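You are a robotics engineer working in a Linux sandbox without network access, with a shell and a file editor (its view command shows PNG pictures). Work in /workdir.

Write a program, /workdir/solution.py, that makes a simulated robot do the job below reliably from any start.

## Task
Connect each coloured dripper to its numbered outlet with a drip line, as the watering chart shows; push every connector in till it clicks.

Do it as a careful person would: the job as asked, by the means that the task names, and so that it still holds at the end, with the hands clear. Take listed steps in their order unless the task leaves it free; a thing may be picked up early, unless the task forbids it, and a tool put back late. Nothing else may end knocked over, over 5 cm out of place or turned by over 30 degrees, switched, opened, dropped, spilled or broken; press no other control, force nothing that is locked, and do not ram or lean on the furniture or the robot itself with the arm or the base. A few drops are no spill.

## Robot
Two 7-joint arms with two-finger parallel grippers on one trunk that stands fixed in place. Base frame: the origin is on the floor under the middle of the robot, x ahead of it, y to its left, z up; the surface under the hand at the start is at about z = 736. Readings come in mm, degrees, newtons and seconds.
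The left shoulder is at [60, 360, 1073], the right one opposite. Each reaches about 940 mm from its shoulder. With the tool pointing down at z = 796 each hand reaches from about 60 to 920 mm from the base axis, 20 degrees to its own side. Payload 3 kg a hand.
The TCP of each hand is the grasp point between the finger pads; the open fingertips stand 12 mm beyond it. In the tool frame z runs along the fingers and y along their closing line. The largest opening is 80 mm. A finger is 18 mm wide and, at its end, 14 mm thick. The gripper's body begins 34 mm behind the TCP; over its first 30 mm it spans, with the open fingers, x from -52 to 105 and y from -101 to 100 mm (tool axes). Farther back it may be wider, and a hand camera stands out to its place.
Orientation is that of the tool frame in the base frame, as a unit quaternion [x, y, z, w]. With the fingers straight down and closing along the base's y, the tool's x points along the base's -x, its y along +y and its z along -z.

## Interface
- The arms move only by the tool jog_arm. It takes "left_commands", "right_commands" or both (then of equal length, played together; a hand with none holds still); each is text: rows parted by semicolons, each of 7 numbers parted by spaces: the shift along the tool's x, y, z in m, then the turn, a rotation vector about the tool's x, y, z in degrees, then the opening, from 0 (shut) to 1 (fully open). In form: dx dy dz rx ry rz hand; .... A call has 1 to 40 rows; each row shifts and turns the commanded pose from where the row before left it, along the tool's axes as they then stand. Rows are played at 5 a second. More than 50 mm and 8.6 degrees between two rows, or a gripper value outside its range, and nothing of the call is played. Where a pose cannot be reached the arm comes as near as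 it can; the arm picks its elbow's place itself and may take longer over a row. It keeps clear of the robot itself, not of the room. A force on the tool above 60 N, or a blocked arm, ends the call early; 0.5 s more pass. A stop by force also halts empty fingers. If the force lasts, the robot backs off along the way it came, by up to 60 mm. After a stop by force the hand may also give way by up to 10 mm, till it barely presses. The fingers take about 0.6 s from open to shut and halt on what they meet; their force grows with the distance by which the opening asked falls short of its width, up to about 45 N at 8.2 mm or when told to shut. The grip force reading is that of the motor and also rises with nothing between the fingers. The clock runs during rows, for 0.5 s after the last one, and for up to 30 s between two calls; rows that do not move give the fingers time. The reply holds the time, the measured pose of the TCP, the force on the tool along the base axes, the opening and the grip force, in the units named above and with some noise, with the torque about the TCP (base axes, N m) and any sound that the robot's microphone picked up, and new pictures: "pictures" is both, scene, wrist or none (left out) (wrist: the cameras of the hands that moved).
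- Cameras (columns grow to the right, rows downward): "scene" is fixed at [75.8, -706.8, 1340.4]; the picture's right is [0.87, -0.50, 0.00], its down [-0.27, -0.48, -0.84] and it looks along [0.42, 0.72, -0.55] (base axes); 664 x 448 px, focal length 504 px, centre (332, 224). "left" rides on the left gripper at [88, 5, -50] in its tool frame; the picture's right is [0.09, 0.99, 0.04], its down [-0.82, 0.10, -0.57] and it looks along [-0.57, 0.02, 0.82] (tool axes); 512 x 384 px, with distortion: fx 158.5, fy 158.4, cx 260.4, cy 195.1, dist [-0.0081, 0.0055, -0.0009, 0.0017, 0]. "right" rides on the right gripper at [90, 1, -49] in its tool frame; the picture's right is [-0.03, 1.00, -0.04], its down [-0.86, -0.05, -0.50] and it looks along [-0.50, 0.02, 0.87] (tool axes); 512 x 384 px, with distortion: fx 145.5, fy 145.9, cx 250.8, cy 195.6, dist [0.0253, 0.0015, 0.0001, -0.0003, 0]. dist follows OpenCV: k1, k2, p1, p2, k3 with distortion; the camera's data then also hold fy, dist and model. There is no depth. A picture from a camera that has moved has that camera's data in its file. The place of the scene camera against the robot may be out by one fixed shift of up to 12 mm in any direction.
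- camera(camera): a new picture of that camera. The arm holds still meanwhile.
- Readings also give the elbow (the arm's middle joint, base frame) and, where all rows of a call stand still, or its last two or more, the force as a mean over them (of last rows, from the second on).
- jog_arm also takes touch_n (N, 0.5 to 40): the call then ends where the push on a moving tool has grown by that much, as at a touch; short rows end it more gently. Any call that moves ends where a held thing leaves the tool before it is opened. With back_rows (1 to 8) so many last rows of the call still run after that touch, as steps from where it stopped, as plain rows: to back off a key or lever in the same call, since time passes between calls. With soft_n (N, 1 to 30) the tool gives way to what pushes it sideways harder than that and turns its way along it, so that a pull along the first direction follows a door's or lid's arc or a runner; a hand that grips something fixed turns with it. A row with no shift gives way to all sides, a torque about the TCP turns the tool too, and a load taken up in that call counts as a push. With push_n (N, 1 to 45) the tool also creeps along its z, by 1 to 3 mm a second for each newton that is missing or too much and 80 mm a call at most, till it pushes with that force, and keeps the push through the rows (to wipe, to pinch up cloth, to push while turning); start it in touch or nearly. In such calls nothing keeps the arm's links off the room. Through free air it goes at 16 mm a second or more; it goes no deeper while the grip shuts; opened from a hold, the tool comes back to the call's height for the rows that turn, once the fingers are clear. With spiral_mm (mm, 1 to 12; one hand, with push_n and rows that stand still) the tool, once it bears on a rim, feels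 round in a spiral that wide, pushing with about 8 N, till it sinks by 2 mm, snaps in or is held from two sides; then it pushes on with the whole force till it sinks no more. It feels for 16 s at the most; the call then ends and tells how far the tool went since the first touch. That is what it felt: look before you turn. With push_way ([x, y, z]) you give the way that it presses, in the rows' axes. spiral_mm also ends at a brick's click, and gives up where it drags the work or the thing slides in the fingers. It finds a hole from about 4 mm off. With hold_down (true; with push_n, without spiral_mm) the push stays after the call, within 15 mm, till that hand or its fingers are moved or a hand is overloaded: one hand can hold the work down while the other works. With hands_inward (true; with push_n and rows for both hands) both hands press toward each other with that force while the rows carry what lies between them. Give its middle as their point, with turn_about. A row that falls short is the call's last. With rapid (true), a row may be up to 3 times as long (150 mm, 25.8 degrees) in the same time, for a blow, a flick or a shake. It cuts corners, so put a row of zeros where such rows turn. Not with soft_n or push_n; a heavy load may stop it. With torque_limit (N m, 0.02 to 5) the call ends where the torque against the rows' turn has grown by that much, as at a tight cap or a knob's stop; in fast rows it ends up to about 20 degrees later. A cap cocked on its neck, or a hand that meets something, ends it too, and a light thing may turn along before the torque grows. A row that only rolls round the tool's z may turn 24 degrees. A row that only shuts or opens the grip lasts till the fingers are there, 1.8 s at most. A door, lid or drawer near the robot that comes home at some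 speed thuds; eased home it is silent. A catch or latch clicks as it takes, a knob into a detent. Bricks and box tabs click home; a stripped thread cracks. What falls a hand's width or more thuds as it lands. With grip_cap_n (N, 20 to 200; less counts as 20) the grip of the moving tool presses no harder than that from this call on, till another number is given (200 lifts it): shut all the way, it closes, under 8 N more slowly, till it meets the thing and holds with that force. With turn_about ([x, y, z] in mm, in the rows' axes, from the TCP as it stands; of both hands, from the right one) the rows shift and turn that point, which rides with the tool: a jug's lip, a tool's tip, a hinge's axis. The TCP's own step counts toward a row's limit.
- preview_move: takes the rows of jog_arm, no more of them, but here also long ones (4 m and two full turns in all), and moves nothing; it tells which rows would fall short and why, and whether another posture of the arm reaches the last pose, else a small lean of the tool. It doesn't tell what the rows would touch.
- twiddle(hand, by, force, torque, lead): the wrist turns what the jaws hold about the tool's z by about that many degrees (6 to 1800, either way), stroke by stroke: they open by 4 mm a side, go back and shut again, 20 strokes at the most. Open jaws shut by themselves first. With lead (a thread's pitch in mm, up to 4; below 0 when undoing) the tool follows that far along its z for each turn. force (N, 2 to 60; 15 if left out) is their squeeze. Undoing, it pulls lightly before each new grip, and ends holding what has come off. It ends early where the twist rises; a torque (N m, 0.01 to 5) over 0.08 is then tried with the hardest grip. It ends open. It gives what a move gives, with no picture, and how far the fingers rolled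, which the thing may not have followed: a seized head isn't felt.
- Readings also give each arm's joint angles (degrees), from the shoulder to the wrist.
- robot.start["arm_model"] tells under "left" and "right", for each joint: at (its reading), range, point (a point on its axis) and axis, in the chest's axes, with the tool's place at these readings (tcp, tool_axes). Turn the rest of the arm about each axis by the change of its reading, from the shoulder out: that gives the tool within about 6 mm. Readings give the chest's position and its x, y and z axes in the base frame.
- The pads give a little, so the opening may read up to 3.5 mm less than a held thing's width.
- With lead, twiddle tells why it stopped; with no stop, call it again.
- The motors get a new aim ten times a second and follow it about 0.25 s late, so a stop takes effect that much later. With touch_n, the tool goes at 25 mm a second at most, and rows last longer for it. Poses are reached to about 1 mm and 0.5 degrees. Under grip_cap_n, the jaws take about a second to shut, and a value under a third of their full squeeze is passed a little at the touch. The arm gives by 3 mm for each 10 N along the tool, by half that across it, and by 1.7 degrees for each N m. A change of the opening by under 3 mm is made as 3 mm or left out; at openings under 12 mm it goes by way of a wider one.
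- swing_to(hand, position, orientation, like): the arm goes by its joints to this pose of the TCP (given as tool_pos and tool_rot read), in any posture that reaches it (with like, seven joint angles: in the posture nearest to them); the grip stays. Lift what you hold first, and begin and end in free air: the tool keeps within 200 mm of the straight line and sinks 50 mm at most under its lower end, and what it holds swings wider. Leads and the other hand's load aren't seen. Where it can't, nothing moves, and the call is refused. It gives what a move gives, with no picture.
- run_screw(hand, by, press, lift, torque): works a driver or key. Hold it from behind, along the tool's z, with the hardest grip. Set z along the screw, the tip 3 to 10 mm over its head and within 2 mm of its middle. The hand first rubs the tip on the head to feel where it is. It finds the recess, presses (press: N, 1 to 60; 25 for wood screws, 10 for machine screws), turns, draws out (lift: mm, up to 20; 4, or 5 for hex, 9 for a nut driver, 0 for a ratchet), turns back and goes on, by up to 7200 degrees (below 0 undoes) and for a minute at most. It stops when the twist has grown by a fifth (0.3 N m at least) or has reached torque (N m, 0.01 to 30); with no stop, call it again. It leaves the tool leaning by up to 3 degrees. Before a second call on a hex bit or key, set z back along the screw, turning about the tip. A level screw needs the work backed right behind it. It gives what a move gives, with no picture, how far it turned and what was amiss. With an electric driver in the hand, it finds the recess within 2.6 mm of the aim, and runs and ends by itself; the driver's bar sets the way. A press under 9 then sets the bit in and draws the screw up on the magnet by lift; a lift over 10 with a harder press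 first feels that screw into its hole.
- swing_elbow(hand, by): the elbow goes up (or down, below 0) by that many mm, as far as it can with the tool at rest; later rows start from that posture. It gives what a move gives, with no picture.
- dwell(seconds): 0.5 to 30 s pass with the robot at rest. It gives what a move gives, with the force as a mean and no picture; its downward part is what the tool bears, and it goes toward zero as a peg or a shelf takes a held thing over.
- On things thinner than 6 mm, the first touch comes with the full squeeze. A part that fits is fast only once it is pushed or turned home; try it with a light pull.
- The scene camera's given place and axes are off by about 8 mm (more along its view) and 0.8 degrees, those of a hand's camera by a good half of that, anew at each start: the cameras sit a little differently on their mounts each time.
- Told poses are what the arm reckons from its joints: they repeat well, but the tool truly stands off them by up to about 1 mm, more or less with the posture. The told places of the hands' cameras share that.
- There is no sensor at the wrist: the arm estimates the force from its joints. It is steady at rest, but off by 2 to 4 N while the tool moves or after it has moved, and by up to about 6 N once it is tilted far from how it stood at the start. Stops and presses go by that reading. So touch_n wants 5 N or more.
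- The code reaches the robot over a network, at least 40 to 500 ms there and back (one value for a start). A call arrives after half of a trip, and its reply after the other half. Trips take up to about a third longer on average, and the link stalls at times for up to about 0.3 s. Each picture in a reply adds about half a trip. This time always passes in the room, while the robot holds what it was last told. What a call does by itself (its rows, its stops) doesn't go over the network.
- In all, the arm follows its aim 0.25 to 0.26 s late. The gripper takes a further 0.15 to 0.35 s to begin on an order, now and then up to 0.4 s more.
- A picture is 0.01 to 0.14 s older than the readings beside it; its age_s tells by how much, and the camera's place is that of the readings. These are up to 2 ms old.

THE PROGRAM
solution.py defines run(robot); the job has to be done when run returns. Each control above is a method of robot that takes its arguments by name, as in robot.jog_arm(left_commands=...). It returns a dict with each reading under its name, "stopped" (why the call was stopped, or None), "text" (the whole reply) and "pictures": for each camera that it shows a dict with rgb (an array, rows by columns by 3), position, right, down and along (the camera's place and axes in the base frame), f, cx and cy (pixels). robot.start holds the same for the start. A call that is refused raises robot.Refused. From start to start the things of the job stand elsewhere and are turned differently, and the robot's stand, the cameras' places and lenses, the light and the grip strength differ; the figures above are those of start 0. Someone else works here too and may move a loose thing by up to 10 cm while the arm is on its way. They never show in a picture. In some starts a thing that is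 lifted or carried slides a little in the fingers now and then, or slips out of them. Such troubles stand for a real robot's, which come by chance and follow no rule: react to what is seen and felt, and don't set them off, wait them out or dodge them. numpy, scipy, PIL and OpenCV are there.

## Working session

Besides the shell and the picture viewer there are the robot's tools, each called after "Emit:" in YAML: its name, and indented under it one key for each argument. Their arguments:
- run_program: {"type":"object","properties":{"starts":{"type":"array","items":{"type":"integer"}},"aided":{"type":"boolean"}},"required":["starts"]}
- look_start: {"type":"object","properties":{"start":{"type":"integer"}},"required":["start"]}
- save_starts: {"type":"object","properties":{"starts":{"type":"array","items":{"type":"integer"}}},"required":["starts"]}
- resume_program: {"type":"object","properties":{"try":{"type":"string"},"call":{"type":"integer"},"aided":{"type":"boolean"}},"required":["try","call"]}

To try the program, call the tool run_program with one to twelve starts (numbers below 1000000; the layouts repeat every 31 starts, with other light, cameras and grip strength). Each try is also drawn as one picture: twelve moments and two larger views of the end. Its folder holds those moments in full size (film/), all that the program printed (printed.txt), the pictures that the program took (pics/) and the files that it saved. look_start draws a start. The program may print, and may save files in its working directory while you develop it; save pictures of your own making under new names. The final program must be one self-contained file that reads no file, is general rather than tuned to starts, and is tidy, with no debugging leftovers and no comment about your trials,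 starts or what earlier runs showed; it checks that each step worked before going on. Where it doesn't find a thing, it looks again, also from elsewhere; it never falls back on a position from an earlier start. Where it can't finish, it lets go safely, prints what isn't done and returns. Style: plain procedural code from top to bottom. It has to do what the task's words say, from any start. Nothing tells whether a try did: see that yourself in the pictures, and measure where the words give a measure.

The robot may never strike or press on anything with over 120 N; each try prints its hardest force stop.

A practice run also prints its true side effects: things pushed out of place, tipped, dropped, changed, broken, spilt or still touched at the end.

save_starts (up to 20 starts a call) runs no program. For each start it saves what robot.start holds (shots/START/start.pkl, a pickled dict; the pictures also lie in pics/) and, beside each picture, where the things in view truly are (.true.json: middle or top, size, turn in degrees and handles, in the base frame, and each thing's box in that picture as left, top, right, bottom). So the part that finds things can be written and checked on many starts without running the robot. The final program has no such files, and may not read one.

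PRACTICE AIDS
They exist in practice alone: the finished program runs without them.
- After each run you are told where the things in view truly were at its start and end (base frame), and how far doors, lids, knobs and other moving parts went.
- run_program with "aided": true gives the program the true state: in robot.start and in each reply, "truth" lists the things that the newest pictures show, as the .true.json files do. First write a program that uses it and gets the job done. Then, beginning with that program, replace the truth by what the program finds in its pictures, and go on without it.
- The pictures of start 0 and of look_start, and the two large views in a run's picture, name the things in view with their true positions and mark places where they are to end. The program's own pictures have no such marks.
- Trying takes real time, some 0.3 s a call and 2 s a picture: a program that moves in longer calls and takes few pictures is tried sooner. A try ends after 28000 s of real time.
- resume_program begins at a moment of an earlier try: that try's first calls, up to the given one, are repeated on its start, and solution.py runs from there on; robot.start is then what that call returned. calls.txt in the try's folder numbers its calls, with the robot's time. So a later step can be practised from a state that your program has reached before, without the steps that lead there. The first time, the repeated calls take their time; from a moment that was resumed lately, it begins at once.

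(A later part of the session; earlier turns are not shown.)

Emit:
run_program:
  starts: [331,332,333,334,335,336,337,338,339,340,359]

```text
start 331: the program ran to its end; ended at 1348 s after 555 calls; force stops 0; side effects: none; picture: runs/037_start331/film.png
truly, at the start (base frame, mm): drip line middle [440.0, 77.0, 747.0]; line connector middle [536.0, 314.0, 751.0], turned -59.0 degrees; line connector middle [396.0, -188.0, 752.0], turned -171.0 degrees; drip line middle [478.0, -31.0, 749.0]; line connector middle [513.0, 212.0, 752.0], turned -155.0 degrees; line connector middle [363.0, -261.0, 752.0], turned -10.0 degrees; drip line middle [525.0, 81.0, 746.0]; line connector middle [586.0, 345.0, 751.0], turned -13.0 degrees; line connector middle [460.0, -181.0, 751.0], turned 166.0 degrees; drip line middle [567.0, -30.0, 746.0]; line connector middle [605.0, 234.0, 751.0], turned 6.0 degrees; line connector middle [533.0, -294.0, 751.0], turned -174.0 degrees; drip line middle [644.0, 84.0, 746.0]; line connector middle [673.0, 349.0, 751.0], turned -23.0 degrees; line connector middle [590.0, -179.0, 751.0], turned 159.0 degrees; potted aster middle [709.0, -249.0, 846.0], turned -93.0 degrees
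truly, at the end (base frame, mm): drip line middle [482.0, -170.0, 762.0]; line connector middle [574.0, -332.0, 784.0], turned 108.0 degrees; line connector middle [636.0, -55.0, 784.0], turned -100.0 degrees; drip line middle [548.0, 86.0, 760.0]; line connector middle [698.0, 224.0, 783.0], turned 76.0 degrees; line connector middle [628.0, -93.0, 783.0], turned 79.0 degrees; drip line middle [570.0, 172.0, 760.0]; line connector middle [720.0, 321.0, 783.0], turned -101.0 degrees; line connector middle [645.0, -15.0, 783.0], turned -106.0 degrees; drip line middle [499.0, -79.0, 761.0]; line connector middle [596.0, -235.0, 783.0], turned 77.0 degrees; line connector middle [654.0, 24.0, 783.0], turned 88.0 degrees; drip line middle [521.0, 11.0, 761.0]; line connector middle [676.0, 126.0, 783.0], turned -102.0 degrees; line connector middle [619.0, -132.0, 783.0], turned -103.0 degrees; potted aster middle [828.0, 302.0, 830.0], turned -127.0 degrees
All five drippers are connected.

start 332: the program ran to its end; ended at 1350 s after 576 calls; force stops 0; side effects: none; picture: runs/037_start332/film.png
truly, at the start (base frame, mm): drip line middle [393.0, 230.0, 749.0]; line connector middle [517.0, 417.0, 754.0], turned -75.0 degrees; line connector middle [413.0, -23.0, 754.0], turned -172.0 degrees; drip line middle [497.0, -114.0, 750.0]; line connector middle [587.0, 135.0, 754.0], turned 0.0 degrees; line connector middle [466.0, -377.0, 754.0], turned -172.0 degrees; drip line middle [453.0, 19.0, 749.0]; line connector middle [437.0, 286.0, 754.0], turned -2.0 degrees; line connector middle [404.0, -239.0, 754.0], turned 149.0 degrees; drip line middle [533.0, -23.0, 750.0]; line connector middle [618.0, 231.0, 754.0], turned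 -29.0 degrees; line connector middle [511.0, -287.0, 754.0], turned -172.0 degrees; drip line middle [552.0, 51.0, 749.0]; line connector middle [539.0, 320.0, 754.0], turned -3.0 degrees; line connector middle [547.0, -218.0, 754.0], turned 175.0 degrees; potted aster middle [661.0, -237.0, 849.0], turned -70.0 degrees
truly, at the end (base frame, mm): drip line middle [511.0, 189.0, 762.0]; line connector middle [655.0, 341.0, 786.0], turned -99.0 degrees; line connector middle [593.0, 2.0, 786.0], turned -104.0 degrees; drip line middle [468.0, 30.0, 762.0]; line connector middle [619.0, 144.0, 786.0], turned -100.0 degrees; line connector middle [571.0, -116.0, 786.0], turned -101.0 degrees; drip line middle [490.0, 93.0, 763.0]; line connector middle [637.0, 243.0, 786.0], turned -99.0 degrees; line connector middle [578.0, -77.0, 786.0], turned -105.0 degrees; drip line middle [436.0, -160.0, 764.0]; line connector middle [534.0, -318.0, 786.0], turned 71.0 degrees; line connector middle [585.0, -38.0, 786.0], turned -101.0 degrees; drip line middle [449.0, -71.0, 763.0]; line connector middle [552.0, -220.0, 787.0], turned 80.0 degrees; line connector middle [600.0, 41.0, 786.0], turned 84.0 degrees; potted aster middle [763.0, 327.0, 833.0], turned -103.0 degrees
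All five drippers are connected.

start 333: the program ran to its end; ended at 1451 s after 674 calls; force stops 0; side effects: none; picture: runs/037_start333/film.png
truly, at the start (base frame, mm): drip line middle [367.0, 49.0, 737.0]; line connector middle [352.0, 320.0, 742.0], turned 3.0 degrees; line connector middle [377.0, -221.0, 742.0], turned -178.0 degrees; drip line middle [406.0, -159.0, 738.0]; line connector middle [339.0, 101.0, 742.0], turned 8.0 degrees; line connector middle [423.0, -424.0, 742.0], turned 177.0 degrees; drip line middle [436.0, -24.0, 738.0]; line connector middle [386.0, 236.0, 742.0], turned 7.0 degrees; line connector middle [391.0, -265.0, 743.0], turned 163.0 degrees; drip line middle [484.0, -51.0, 737.0]; line connector middle [479.0, 201.0, 742.0], turned -38.0 degrees; line connector middle [513.0, -308.0, 742.0], turned 164.0 degrees; drip line middle [527.0, 0.0, 737.0]; line connector middle [491.0, 266.0, 742.0], turned 22.0 degrees; line connector middle [548.0, -270.0, 742.0], turned -174.0 degrees; potted aster middle [653.0, 255.0, 822.0], turned -111.0 degrees
truly, at the end (base frame, mm): drip line middle [427.0, 165.0, 750.0]; line connector middle [553.0, 4.0, 774.0], turned -92.0 degrees; drip line middle [425.0, 0.0, 751.0]; line connector middle [542.0, 149.0, 774.0], turned 94.0 degrees; line connector middle [562.0, -116.0, 774.0], turned 95.0 degrees; drip line middle [429.0, 75.0, 751.0]; line connector middle [535.0, 248.0, 774.0], turned -85.0 degrees; line connector middle [559.0, -76.0, 774.0], turned -88.0 degrees; drip line middle [441.0, -188.0, 752.0]; line connector middle [577.0, -320.0, 774.0], turned -86.0 degrees; line connector middle [555.0, -36.0, 774.0], turned -88.0 degrees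; drip line middle [432.0, -101.0, 751.0]; line connector middle [569.0, -220.0, 774.0], turned 93.0 degrees; line connector middle [549.0, 44.0, 774.0], turned 98.0 degrees; potted aster middle [635.0, 355.0, 821.0], turned -143.0 degrees; baby pumpkin middle [496.0, -772.0, 752.0], turned -86.0 degrees
All five drippers are connected.

start 334: the program ran to its end; ended at 1564 s after 595 calls; force stops 0; side effects: none; picture: runs/037_start334/film.png
truly, at the start (base frame, mm): drip line middle [406.0, 125.0, 751.0]; line connector middle [526.0, 366.0, 755.0], turned -22.0 degrees; line connector middle [303.0, -122.0, 755.0], turned 167.0 degrees; drip line middle [374.0, -42.0, 750.0]; line connector middle [409.0, 226.0, 755.0], turned -7.0 degrees; line connector middle [333.0, -309.0, 755.0], turned 171.0 degrees; drip line middle [458.0, 77.0, 751.0]; line connector middle [472.0, 347.0, 756.0], turned -5.0 degrees; line connector middle [442.0, -193.0, 755.0], turned 171.0 degrees; drip line middle [478.0, -136.0, 750.0]; line connector middle [552.0, 121.0, 755.0], turned -13.0 degrees; line connector middle [352.0, -371.0, 755.0], turned 145.0 degrees; drip line middle [520.0, -24.0, 751.0]; line connector middle [530.0, 246.0, 755.0], turned -5.0 degrees; line connector middle [495.0, -291.0, 755.0], turned 159.0 degrees; potted aster middle [646.0, -254.0, 850.0], turned -125.0 degrees
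truly, at the end (base frame, mm): drip line middle [428.0, -2.0, 764.0]; line connector middle [571.0, 127.0, 787.0], turned -96.0 degrees; line connector middle [540.0, -136.0, 787.0], turned -99.0 degrees; drip line middle [461.0, 157.0, 763.0]; line connector middle [555.0, -17.0, 788.0], turned -98.0 degrees; drip line middle [447.0, 65.0, 764.0]; line connector middle [583.0, 227.0, 787.0], turned -95.0 degrees; line connector middle [545.0, -96.0, 788.0], turned 100.0 degrees; drip line middle [408.0, -187.0, 765.0]; line connector middle [517.0, -340.0, 788.0], turned 90.0 degrees; line connector middle [549.0, -57.0, 788.0], turned -99.0 degrees; drip line middle [416.0, -100.0, 765.0]; line connector middle [528.0, -240.0, 788.0], turned 83.0 degrees; line connector middle [559.0, 23.0, 787.0], turned 86.0 degrees; potted aster middle [706.0, 326.0, 835.0], turned -173.0 degrees; baby pumpkin middle [352.0, -768.0, 766.0], turned -97.0 degrees
yellow: the fingers did not get down beside the connector
white: a connector is out of reach
All five drippers are connected.

start 335: the program ran to its end; ended at 2160 s after 1056 calls; force stops 0; side effects: drip line1 a on the floor; picture: runs/037_start335/film.png
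truly, at the start (base frame, mm): drip line middle [327.0, 108.0, 735.0]; line connector middle [386.0, 353.0, 742.0], turned -59.0 degrees; line connector middle [354.0, -142.0, 741.0], turned -149.0 degrees; drip line middle [412.0, 1.0, 737.0]; line connector middle [320.0, 243.0, 742.0], turned 6.0 degrees; line connector middle [404.0, -262.0, 741.0], turned 165.0 degrees; drip line middle [443.0, 176.0, 736.0]; line connector middle [463.0, 444.0, 741.0], turned -14.0 degrees; line connector middle [450.0, -94.0, 741.0], turned 179.0 degrees; drip line middle [567.0, -112.0, 736.0]; line connector middle [555.0, 154.0, 741.0], turned -11.0 degrees; line connector middle [548.0, -373.0, 741.0], turned 154.0 degrees; drip line middle [492.0, 0.0, 736.0]; line connector middle [487.0, 269.0, 741.0], turned 9.0 degrees; line connector middle [467.0, -268.0, 741.0], turned 177.0 degrees; potted aster middle [649.0, 318.0, 821.0], turned -75.0 degrees
truly, at the end (base frame, mm): drip line middle [446.0, 46.0, 750.0]; line connector middle [554.0, 206.0, 773.0], turned -75.0 degrees; line connector middle [584.0, -58.0, 773.0], turned -86.0 degrees; drip line middle [443.0, 129.0, 750.0]; line connector middle [543.0, 305.0, 773.0], turned -83.0 degrees; line connector middle [580.0, -18.0, 773.0], turned -86.0 degrees; drip line middle [454.0, -48.0, 751.0]; line connector middle [596.0, -162.0, 774.0], turned 105.0 degrees; line connector middle [566.0, 101.0, 773.0], turned -85.0 degrees; drip line middle [439.0, 216.0, 749.0]; line connector middle [532.0, 404.0, 773.0], turned -82.0 degrees; line connector middle [571.0, 61.0, 773.0], turned -88.0 degrees; baby pumpkin middle [545.0, -716.0, 753.0], turned -84.0 degrees; potted aster middle [654.0, 425.0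, 820.0], turned -120.0 degrees; potted aster middle [649.0, 318.0, 821.0], turned -75.0 degrees; potted aster middle [663.0, 215.0, 830.0], turned -39.0 degrees
green: no loose line can be taken
green: no loose line can be taken
green: no loose line can be taken
green: no loose line can be taken
green: no loose line can be taken
green: no loose line can be taken
green: no loose line can be taken
green: no loose line can be taken
green: no loose line can be taken
green: no loose line can be taken
green: no loose line can be taken
green: no loose line can be taken
green: no loose line can be taken
green: no loose line can be taken
green: no loose line can be taken
green: no loose line can be taken
Not connected: green

start 336: the program ran to its end; ended at 1313 s after 541 calls; force stops 0; side effects: none; picture: runs/037_start336/film.png
truly, at the start (base frame, mm): drip line middle [270.0, 98.0, 748.0]; line connector middle [247.0, 363.0, 753.0], turned -12.0 degrees; line connector middle [258.0, -170.0, 753.0], turned 171.0 degrees; drip line middle [336.0, -77.0, 748.0]; line connector middle [333.0, 194.0, 753.0], turned 1.0 degrees; line connector middle [334.0, -347.0, 753.0], turned 180.0 degrees; drip line middle [446.0, 136.0, 749.0]; line connector middle [387.0, 399.0, 753.0], turned 18.0 degrees; line connector middle [473.0, -131.0, 753.0], turned 177.0 degrees; drip line middle [374.0, 45.0, 748.0]; line connector middle [386.0, 311.0, 753.0], turned -1.0 degrees; line connector middle [386.0, -218.0, 753.0], turned -158.0 degrees; drip line middle [456.0, 41.0, 748.0]; line connector middle [462.0, 298.0, 753.0], turned 33.0 degrees; line connector middle [438.0, -226.0, 753.0], turned -175.0 degrees; potted aster middle [605.0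, -197.0, 847.0], turned -103.0 degrees
truly, at the end (base frame, mm): drip line middle [371.0, -156.0, 762.0]; line connector middle [494.0, -295.0, 785.0], turned -91.0 degrees; line connector middle [498.0, -11.0, 785.0], turned -91.0 degrees; drip line middle [381.0, 107.0, 763.0]; line connector middle [502.0, 275.0, 785.0], turned -90.0 degrees; line connector middle [498.0, -50.0, 785.0], turned -91.0 degrees; drip line middle [370.0, 42.0, 761.0]; line connector middle [501.0, 175.0, 785.0], turned -90.0 degrees; line connector middle [497.0, -90.0, 785.0], turned 96.0 degrees; drip line middle [389.0, 193.0, 761.0]; line connector middle [499.0, 30.0, 785.0], turned -96.0 degrees; drip line middle [369.0, -64.0, 762.0]; line connector middle [496.0, -195.0, 785.0], turned -89.0 degrees; line connector middle [499.0, 70.0, 785.0], turned -96.0 degrees; potted aster middle [618.0, 381.0, 832.0], turned -83.0 degrees; baby pumpkin middle [375.0, -739.0, 765.0], turned -91.0 degrees
All five drippers are connected.

start 337: the program ran to its end; ended at 1385 s after 611 calls; force stops 0; side effects: none; picture: runs/037_start337/film.png
truly, at the start (base frame, mm): drip line middle [377.0, 47.0, 735.0]; line connector middle [406.0, 313.0, 739.0], turned 165.0 degrees; line connector middle [426.0, -212.0, 739.0], turned 11.0 degrees; drip line middle [375.0, -93.0, 730.0]; line connector middle [445.0, 155.0, 740.0], turned -178.0 degrees; line connector middle [248.0, -262.0, 650.0], turned -52.0 degrees; drip line middle [453.0, -14.0, 734.0]; line connector middle [455.0, 234.0, 739.0], turned 36.0 degrees; line connector middle [393.0, -268.0, 739.0], turned -169.0 degrees; drip line middle [448.0, -116.0, 734.0]; line connector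 middle [541.0, 133.0, 739.0], turned -16.0 degrees; line connector middle [435.0, -373.0, 740.0], turned 162.0 degrees; drip line middle [512.0, -30.0, 734.0]; line connector middle [581.0, 228.0, 739.0], turned 166.0 degrees; line connector middle [504.0, -293.0, 739.0], turned 1.0 degrees; potted aster middle [704.0, 136.0, 819.0], turned -63.0 degrees
truly, at the end (base frame, mm): drip line middle [439.0, -70.0, 747.0]; line connector middle [584.0, 52.0, 771.0], turned -97.0 degrees; line connector middle [550.0, -211.0, 771.0], turned -98.0 degrees; drip line middle [418.0, -257.0, 749.0]; line connector middle [523.0, -414.0, 771.0], turned 90.0 degrees; line connector middle [560.0, -132.0, 771.0], turned 86.0 degrees; drip line middle [459.0, 4.0, 746.0]; line connector middle [597.0, 151.0, 771.0], turned -96.0 degrees; line connector middle [555.0, -172.0, 771.0], turned -100.0 degrees; drip line middle [476.0, 91.0, 746.0]; line connector middle [565.0, -92.0, 771.0], turned -101.0 degrees; drip line middle [426.0, -169.0, 748.0]; line connector middle [536.0, -315.0, 771.0], turned 83.0 degrees; line connector middle [570.0, -52.0, 771.0], turned 97.0 degrees; baby pumpkin middle [352.0, -841.0, 751.0], turned -98.0 degrees; potted aster middle [733.0, 236.0, 818.0], turned -167.0 degrees
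red: a connector is out of reach
All five drippers are connected.

start 338: the program ran to its end; ended at 1498 s after 651 calls; force stops 0; side effects: none; picture: runs/037_start338/film.png
truly, at the start (base frame, mm): drip line middle [296.0, 58.0, 744.0]; line connector middle [232.0, 317.0, 749.0], turned 15.0 degrees; line connector middle [272.0, -198.0, 749.0], turned 149.0 degrees; drip line middle [365.0, -113.0, 745.0]; line connector middle [319.0, 153.0, 749.0], turned 9.0 degrees; line connector middle [393.0, -381.0, 749.0], turned -178.0 degrees; drip line middle [370.0, 56.0, 745.0]; line connector middle [302.0, 290.0, 749.0], turned 48.0 degrees; line connector middle [327.0, -204.0, 749.0], turned 170.0 degrees; drip line middle [410.0, -72.0, 746.0]; line connector middle [476.0, 185.0, 749.0], turned 170.0 degrees; line connector middle [346.0, -325.0, 749.0], turned -28.0 degrees; drip line middle [440.0, -5.0, 745.0]; line connector middle [398.0, 260.0, 749.0], turned 15.0 degrees; line connector middle [463.0, -273.0, 749.0], turned -164.0 degrees; potted aster middle [604.0, -211.0, 843.0], turned -60.0 degrees
truly, at the end (base frame, mm): drip line middle [353.0, 8.0, 758.0]; line connector middle [479.0, 150.0, 781.0], turned -88.0 degrees; line connector middle [483.0, -115.0, 781.0], turned 93.0 degrees; drip line middle [362.0, 82.0, 757.0]; line connector middle [478.0, 250.0, 781.0], turned -88.0 degrees; line connector middle [483.0, -75.0, 781.0], turned -89.0 degrees; drip line middle [354.0, -91.0, 758.0]; line connector middle [485.0, -220.0, 781.0], turned 91.0 degrees; line connector middle [480.0, 45.0, 781.0], turned 96.0 degrees; drip line middle [371.0, 175.0, 754.0]; line connector middle [481.0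, 5.0, 781.0], turned 91.0 degrees; drip line middle [359.0, -183.0, 758.0]; line connector middle [486.0, -320.0, 781.0], turned 44.0 degrees; line connector middle [481.0, -35.0, 781.0], turned -90.0 degrees; potted aster middle [601.0, 359.0, 828.0], turned -157.0 degrees; baby pumpkin middle [379.0, -767.0, 759.0], turned -89.0 degrees
All five drippers are connected.

start 339: the program ran to its end; ended at 1429 s after 602 calls; force stops 0; side effects: none; picture: runs/037_start339/film.png
truly, at the start (base frame, mm): drip line middle [371.0, 135.0, 747.0]; line connector middle [463.0, 386.0, 752.0], turned -30.0 degrees; line connector middle [335.0, -131.0, 752.0], turned -177.0 degrees; drip line middle [509.0, -142.0, 748.0]; line connector middle [599.0, 110.0, 753.0], turned 179.0 degrees; line connector middle [384.0, -379.0, 752.0], turned -23.0 degrees; drip line middle [596.0, 144.0, 747.0]; line connector middle [629.0, 412.0, 752.0], turned -5.0 degrees; line connector middle [555.0, -124.0, 752.0], turned 169.0 degrees; drip line middle [489.0, -101.0, 748.0]; line connector middle [531.0, 157.0, 752.0], turned -32.0 degrees; line connector middle [481.0, -368.0, 752.0], turned 172.0 degrees; drip line middle [497.0, 90.0, 750.0]; line connector middle [612.0, 316.0, 753.0], turned 171.0 degrees; line connector middle [283.0, -33.0, 733.0], turned -90.0 degrees; potted aster middle [645.0, -264.0, 847.0], turned -106.0 degrees
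truly, at the end (base frame, mm): drip line middle [442.0, -95.0, 762.0]; line connector middle [542.0, -245.0, 785.0], turned 78.0 degrees; line connector middle [594.0, 15.0, 784.0], turned -147.0 degrees; drip line middle [510.0, 162.0, 759.0]; line connector middle [655.0, 313.0, 784.0], turned -99.0 degrees; line connector middle [587.0, -25.0, 785.0], turned -104.0 degrees; drip line middle [486.0, 74.0, 760.0]; line connector middle [636.0, 215.0, 784.0], turned -100.0 degrees; line connector middle [571.0, -103.0, 784.0], turned -104.0 degrees; drip line middle [426.0, -184.0, 762.0]; line connector middle [522.0, -343.0, 785.0], turned -115.0 degrees; line connector middle [578.0, -64.0, 785.0], turned -101.0 degrees; drip line middle [463.0, 6.0, 761.0]; line connector middle [616.0, 117.0, 785.0], turned -101.0 degrees; line connector middle [563.0, -143.0, 784.0], turned -104.0 degrees; potted aster middle [767.0, 296.0, 832.0], turned -170.0 degrees
green: a connector is out of reach
All five drippers are connected.

start 340: the program ran to its end; ended at 1452 s after 586 calls; force stops 0; side effects: none; picture: runs/037_start340/film.png
truly, at the start (base frame, mm): drip line middle [296.0, 145.0, 735.0]; line connector middle [239.0, 404.0, 740.0], turned 23.0 degrees; line connector middle [287.0, -121.0, 740.0], turned -178.0 degrees; drip line middle [364.0, -18.0, 735.0]; line connector middle [317.0, 244.0, 740.0], turned 18.0 degrees; line connector middle [341.0, -284.0, 740.0], turned 161.0 degrees; drip line middle [421.0, 188.0, 735.0]; line connector middle [404.0, 457.0, 740.0], turned -8.0 degrees; line connector middle [444.0, -81.0, 740.0], turned -176.0 degrees; drip line middle [387.0, 112.0, 735.0]; line connector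 middle [359.0, 381.0, 740.0], turned 6.0 degrees; line connector middle [410.0, -158.0, 740.0], turned -175.0 degrees; drip line middle [456.0, 120.0, 735.0]; line connector middle [471.0, 388.0, 740.0], turned -12.0 degrees; line connector middle [490.0, -146.0, 740.0], turned -164.0 degrees; potted aster middle [650.0, -97.0, 834.0], turned -101.0 degrees
truly, at the end (base frame, mm): drip line middle [384.0, 165.0, 748.0]; line connector middle [483.0, 342.0, 772.0], turned -82.0 degrees; line connector middle [520.0, 19.0, 772.0], turned -86.0 degrees; drip line middle [381.0, 248.0, 748.0]; line connector middle [472.0, 441.0, 772.0], turned -82.0 degrees; line connector middle [511.0, 99.0, 772.0], turned -87.0 degrees; drip line middle [384.0, 85.0, 749.0]; line connector middle [495.0, 243.0, 772.0], turned -82.0 degrees; line connector middle [525.0, -21.0, 772.0], turned -84.0 degrees; drip line middle [396.0, -14.0, 748.0]; line connector middle [537.0, -125.0, 772.0], turned 94.0 degrees; line connector middle [506.0, 139.0, 772.0], turned -162.0 degrees; drip line middle [408.0, -102.0, 750.0]; line connector middle [548.0, -224.0, 773.0], turned 175.0 degrees; line connector middle [516.0, 59.0, 772.0], turned -82.0 degrees; potted aster middle [580.0, 465.0, 819.0], turned -76.0 degrees
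All five drippers are connected.

start 359: the program ran to its end; ended at 1366 s after 620 calls; force stops 0; side effects: none; picture: runs/037_start359/film.png
truly, at the start (base frame, mm): drip line middle [404.0, 21.0, 735.0]; line connector middle [432.0, 287.0, 739.0], turned -11.0 degrees; line connector middle [453.0, -236.0, 743.0], turned -161.0 degrees; drip line middle [427.0, -116.0, 735.0]; line connector middle [367.0, 135.0, 739.0], turned 6.0 degrees; line connector middle [369.0, -352.0, 739.0], turned 154.0 degrees; drip line middle [384.0, -72.0, 734.0]; line connector middle [427.0, 193.0, 739.0], turned 173.0 degrees; line connector middle [329.0, -336.0, 739.0], turned -3.0 degrees; drip line middle [488.0, -170.0, 734.0]; line connector middle [478.0, 96.0, 739.0], turned 4.0 degrees; line connector middle [408.0, -405.0, 739.0], turned 128.0 degrees; drip line middle [546.0, -75.0, 734.0]; line connector middle [614.0, 182.0, 739.0], turned -7.0 degrees; line connector middle [536.0, -336.0, 739.0], turned -169.0 degrees; potted aster middle [661.0, -289.0, 833.0], turned -104.0 degrees
truly, at the end (base frame, mm): drip line middle [440.0, -139.0, 748.0]; line connector middle [551.0, -284.0, 771.0], turned 78.0 degrees; line connector middle [584.0, -20.0, 771.0], turned -106.0 degrees; drip line middle [473.0, 37.0, 747.0]; line connector middle [611.0, 183.0, 771.0], turned -96.0 degrees; line connector middle [570.0, -140.0, 771.0], turned -98.0 degrees; drip line middle [488.0, 126.0, 746.0]; line connector middle [580.0, -60.0, 771.0], turned 87.0 degrees; drip line middle [453.0, -41.0, 747.0]; line connector middle [598.0, 84.0, 771.0], turned -96.0 degrees; line connector middle [565.0, -179.0, 771.0], turned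 -98.0 degrees; drip line middle [432.0, -228.0, 749.0]; line connector middle [539.0, -383.0, 771.0], turned 88.0 degrees; line connector middle [574.0, -100.0, 771.0], turned -100.0 degrees; potted aster middle [728.0, 272.0, 818.0], turned -81.0 degrees; baby pumpkin middle [370.0, -810.0, 750.0], turned -97.0 degrees
All five drippers are connected.
```

View /workdir/runs/037_start335/film.png

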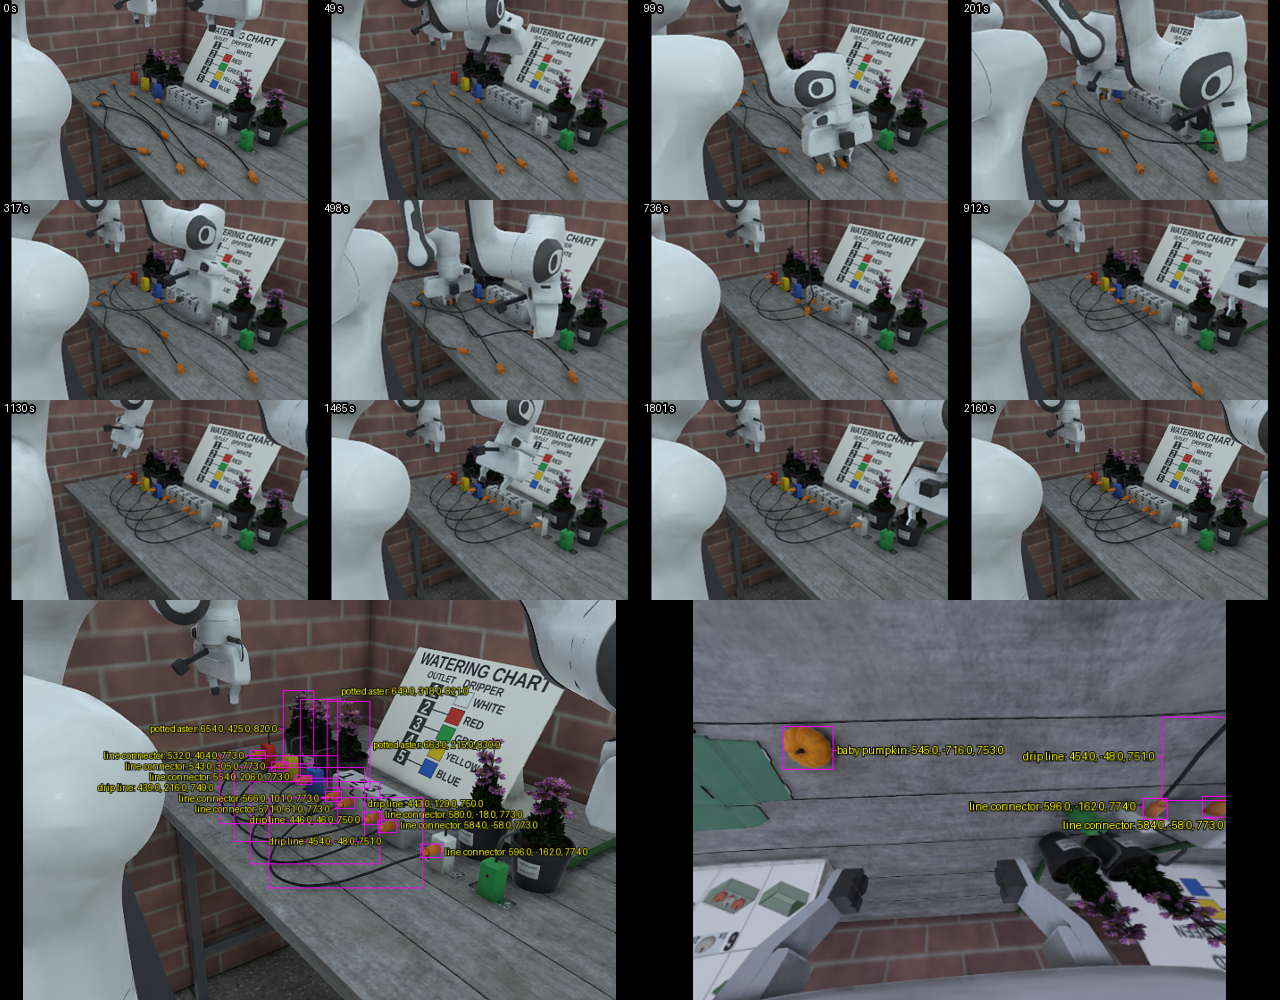

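```bash
cd /workdir; ls runs/037_start335/film; ls runs/037_start335/pics | wc -l; cat src/e_room.py
```

```text
00_0s.png
01_49s.png
02_99s.png
03_201s.png
04_317s.png
05_498s.png
06_736s.png
07_912s.png
08_1130s.png
09_1465s.png
10_1801s.png
11_2160s.png
756
# ---------------------------------------------------------------- room for the hand

# Boxes in the tool's axes. The hand behind its fingers: body, body, side box, camera, wrist.
HAND = (((-21, 21), (-102, 102), (-56, -33)), ((-32, 32), (-102, 102), (-110, -48)),
        ((-53, -30), (-22, 22), (-85, -46)), ((60, 115), (-30, 30), (-110, -42)),
        ((-68, 68), (-68, 68), (-200, -112)))
SHUT_FINGERS = (((-9, 9), (-15, 15), (-14, 12)), ((-11, 11), (-30, 30), (-34, -14)))
CARRY_HEIGHT = 80.0
FRONT_EDGE = -272.0             # of the bench
LANE = -125.0                   # hands travel along the row at this distance from it
WRIST_BEHIND = 207.0            # from the TCP back to the wrist
WRIST_REACH = (250.0, 765.0)    # from the shoulder, with the arm not quite folded and stretched
WRIST_ROOM = 320.0              # an arm is cramped when its wrist comes nearer to its shoulder
TRUNK_ROOM = 210.0              # a wrist that is this far ahead of the shoulders clears the trunk
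UPRIGHT_REACH = 520.0           # with the hand this far ahead and high up, the upper arm stands upright
WRIST_TWIST = 143.0             # degrees that a hand can turn from the way its arm points


def obstacles(job):
    """Boxes round the manifold, the drippers with their stalks and pots, and plugged connectors."""
    boxes = [((0, 60), (job.ports[5][1] - 26, job.ports[1][1] + 26), (0, 76)),
             ((-400, 400), (job.limit["left"] + 60, 2000), (0, 2000))]
    for colour in COLOURS:
        y = job.ports[colour][1]
        boxes += [((0, 30), (y - 15, y + 15), (0, 61)), ((14, 70), (y - 6, y + 6), (0, 98)),
                  ((48, 160), (y - 55, y + 55), (0, 205))]
    boxes += [((-40, 0), (job.ports[p][1] - 8, job.ports[p][1] + 8), (30, 48)) for p in job.plugged]
    return np.array(boxes, float).transpose(2, 0, 1)


def clearance(job, pose, boxes=HAND):
    """How near these parts of the hand come to the fixtures in this pose."""
    low, high = obstacles(job)
    points = [grid(*(np.linspace(a, b, (b - a) // 11 + 2) for a, b in box)).reshape(-1, 3) for box in boxes]
    points = (pose[0] + np.concatenate(points) @ pose[1].T)[:, None]
    return length(np.maximum(np.maximum(low - points, points - high), 0)).min()


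def tip_drop(pitch):
    """How far the fingertips' lowest edge lies under the TCP."""
    return 12 * np.cos(np.radians(pitch)) + 8.5 * abs(np.sin(np.radians(pitch)))


def shoulder(job, hand):
    start = job.robot.start
    return (np.add(start["chest position"], start["arm_model"][hand]["point"][0]) - job.origin) @ job.axes


def overreach(job, hand, pose):
    """The level shift by which this pose lies too far from the arm's shoulder, or too near."""
    arm = pose[0] - WRIST_BEHIND * pose[1][:, 2] - shoulder(job, hand)
    return unit(arm * [1, 1, 0]) * (length(arm) - np.clip(length(arm), *WRIST_REACH))


def within_reach(job, hand, pose):
    return shifted(pose, -overreach(job, hand, pose))


def wrapped(yaw, period=360):
    return (yaw + period / 2) % period - period / 2


def overtwist(job, hand, places, yaw):
    """Degrees by which the wrist falls short of that yaw at these places."""
    arm = places - shoulder(job, hand)
    bearing = np.degrees(np.arctan2(arm[..., 1], arm[..., 0]))
    return np.maximum(np.abs(yaw - bearing) - WRIST_TWIST, max(abs(yaw) - 168, 0))


def roomy_pitch(job, hand, x, aside=0.0):
    """The largest pitch that keeps the wrist, which is that far aside, well ahead of the shoulder."""
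    ahead = np.sqrt(max(WRIST_ROOM ** 2 - aside ** 2, TRUNK_ROOM ** 2))
    return np.degrees(np.arcsin(np.clip((x - shoulder(job, hand)[0] - ahead) / WRIST_BEHIND, -0.45, 0.75)))


def leaning(yaw, lean):
    """Tool axes for that yaw, with the fingers then swung toward the ports."""
    return Rotation.from_euler("y", -lean, degrees=True).as_matrix() @ attitude(yaw)


def easy(job, hand, x, y, z=CARRY_HEIGHT, outward=35):
    """A pose that is easy on the arm; unless told, the hand points a little outward."""
    return np.array([x, y, z], float), leaning(outward * SIDE[hand], min(roomy_pitch(job, hand, x), 0))


def withdraw(job, hand):
    """Lift an empty hand straight up, bring it back to the lane and ease the arm."""
    place, axes = aimed_pose(job, hand)
    z = max(place[2], 115)
    move(job, {hand: [(np.r_[place[:2], z], axes), (np.array([LANE, place[1], z]), axes)]})
    job.opening[hand] = WIDE
    move(job, {hand: [easy(job, hand, LANE + 25, place[1], z + 15, 0)]})
    raise_elbow(job, hand)


def wound_up(job, hand):
    """Tell whether the upper arm or the forearm has rolled far toward the end of its range."""
    _, _, upper_arm, _, forearm, _, _ = job.reading[hand + "_joint angles"]
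    return max(abs(upper_arm), abs(forearm)) > 75


def unwind(job, hand):
    """High over the bench, swing a twisted arm back into the kind of posture that it began in.

    A twisted wrist gets up there only with its fingers swung ahead.
    """
    x, y = shoulder(job, hand)[0] + UPRIGHT_REACH, 300 * SIDE[hand]
    if not any(move(job, {hand: [at(x, y, 400, 0, pitch)]}) for pitch in (0, 70)):
        x = LANE
    place, axes = at(x, y, 400)
    trace("unwinding", hand, np.round(job.reading[hand + "_joint angles"]), x)
    try:
        job.reading = job.robot.swing_to(
            hand=hand, position=list(job.origin + job.axes @ place), like=job.robot.start[hand + "_joint angles"],
            orientation=list(Rotation.from_matrix(job.axes @ axes).as_quat()))
        job.aim[hand] = read_pose(job.reading, hand)
    except job.robot.Refused as refusal:
        print(f"The {hand} arm stays as it is: {refusal}")
    trace("unwound", hand, np.round(job.reading[hand + "_joint angles"]))


def park(job, hand):
    """Take an empty hand out of the other one's way."""
    rest = easy(job, hand, -90, job.limit[hand] - SIDE[hand] * 70, 190, 0)
    if length(tool_pose(job, hand)[0] - rest[0]) > 10:
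        withdraw(job, hand)
        move(job, {hand: [rest]})
        raise_elbow(job, hand)
        trace("parked", hand, np.round(job.reading[hand + "_joint angles"]))
        if wound_up(job, hand):
            unwind(job, hand)
            move(job, {hand: [rest]})


def look_down(job, hand, places, height=180):
    """Views from straight above these places."""
    job.opening[hand] = WIDE
    views = []
    for x, y in places:
        pose = within_reach(job, hand, at(np.clip(x + 60, -150, -50), np.clip(y, *sorted(job.limit.values())),
                                          height, 0, -30 if height > 150 else -15))
        if not move(job, {hand: [pose]}, look=True) and wound_up(job, hand):
            unwind(job, hand)
            move(job, {hand: [pose]}, look=True)
        views.append(snap(job, hand))
    return views


def surveyed_bench(job):
    """A 1 mm grid over the bench as far as the last survey went, from just inside its front edge."""
    ys = [view.eye[1] for view in job.views]
    return grid(np.arange(FRONT_EDGE + 6, -70), np.arange(min(ys) - 170, max(ys) + 170), 4)


def clear_spot(job, cost):
    """A bare spot in the last survey to lay a connector on; cost tells how unhandy each point is."""
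    points = surveyed_bench(job)
    lines, orange, seen = clutter(job, job.views, points)
    room = ndimage.distance_transform_edt(~ndimage.maximum_filter(lines | orange | ~seen, (1, 45)))
    off_middle = np.abs(points[..., 0] + 165)
    worth = np.interp(room, (0, 22, 45), (0, 55, 78)) - cost(points)
    worth -= off_middle / 20 + np.maximum(off_middle - 45, 0) ** 2 / 15
    for hand in HANDS:
        worth -= np.maximum(WRIST_REACH[0] + 30 - length((points - shoulder(job, hand))[..., :2]), 0)
    for place in job.failed_at:
        worth -= np.maximum(60 - length(points - place), 0) / 3
    best = np.unravel_index(worth.argmax(), worth.shape)
    trace("spot", points[best], "room", room[best], "worth", worth[best])
    return points[best] * [1, 1, 0] + RADIUS * UP
```

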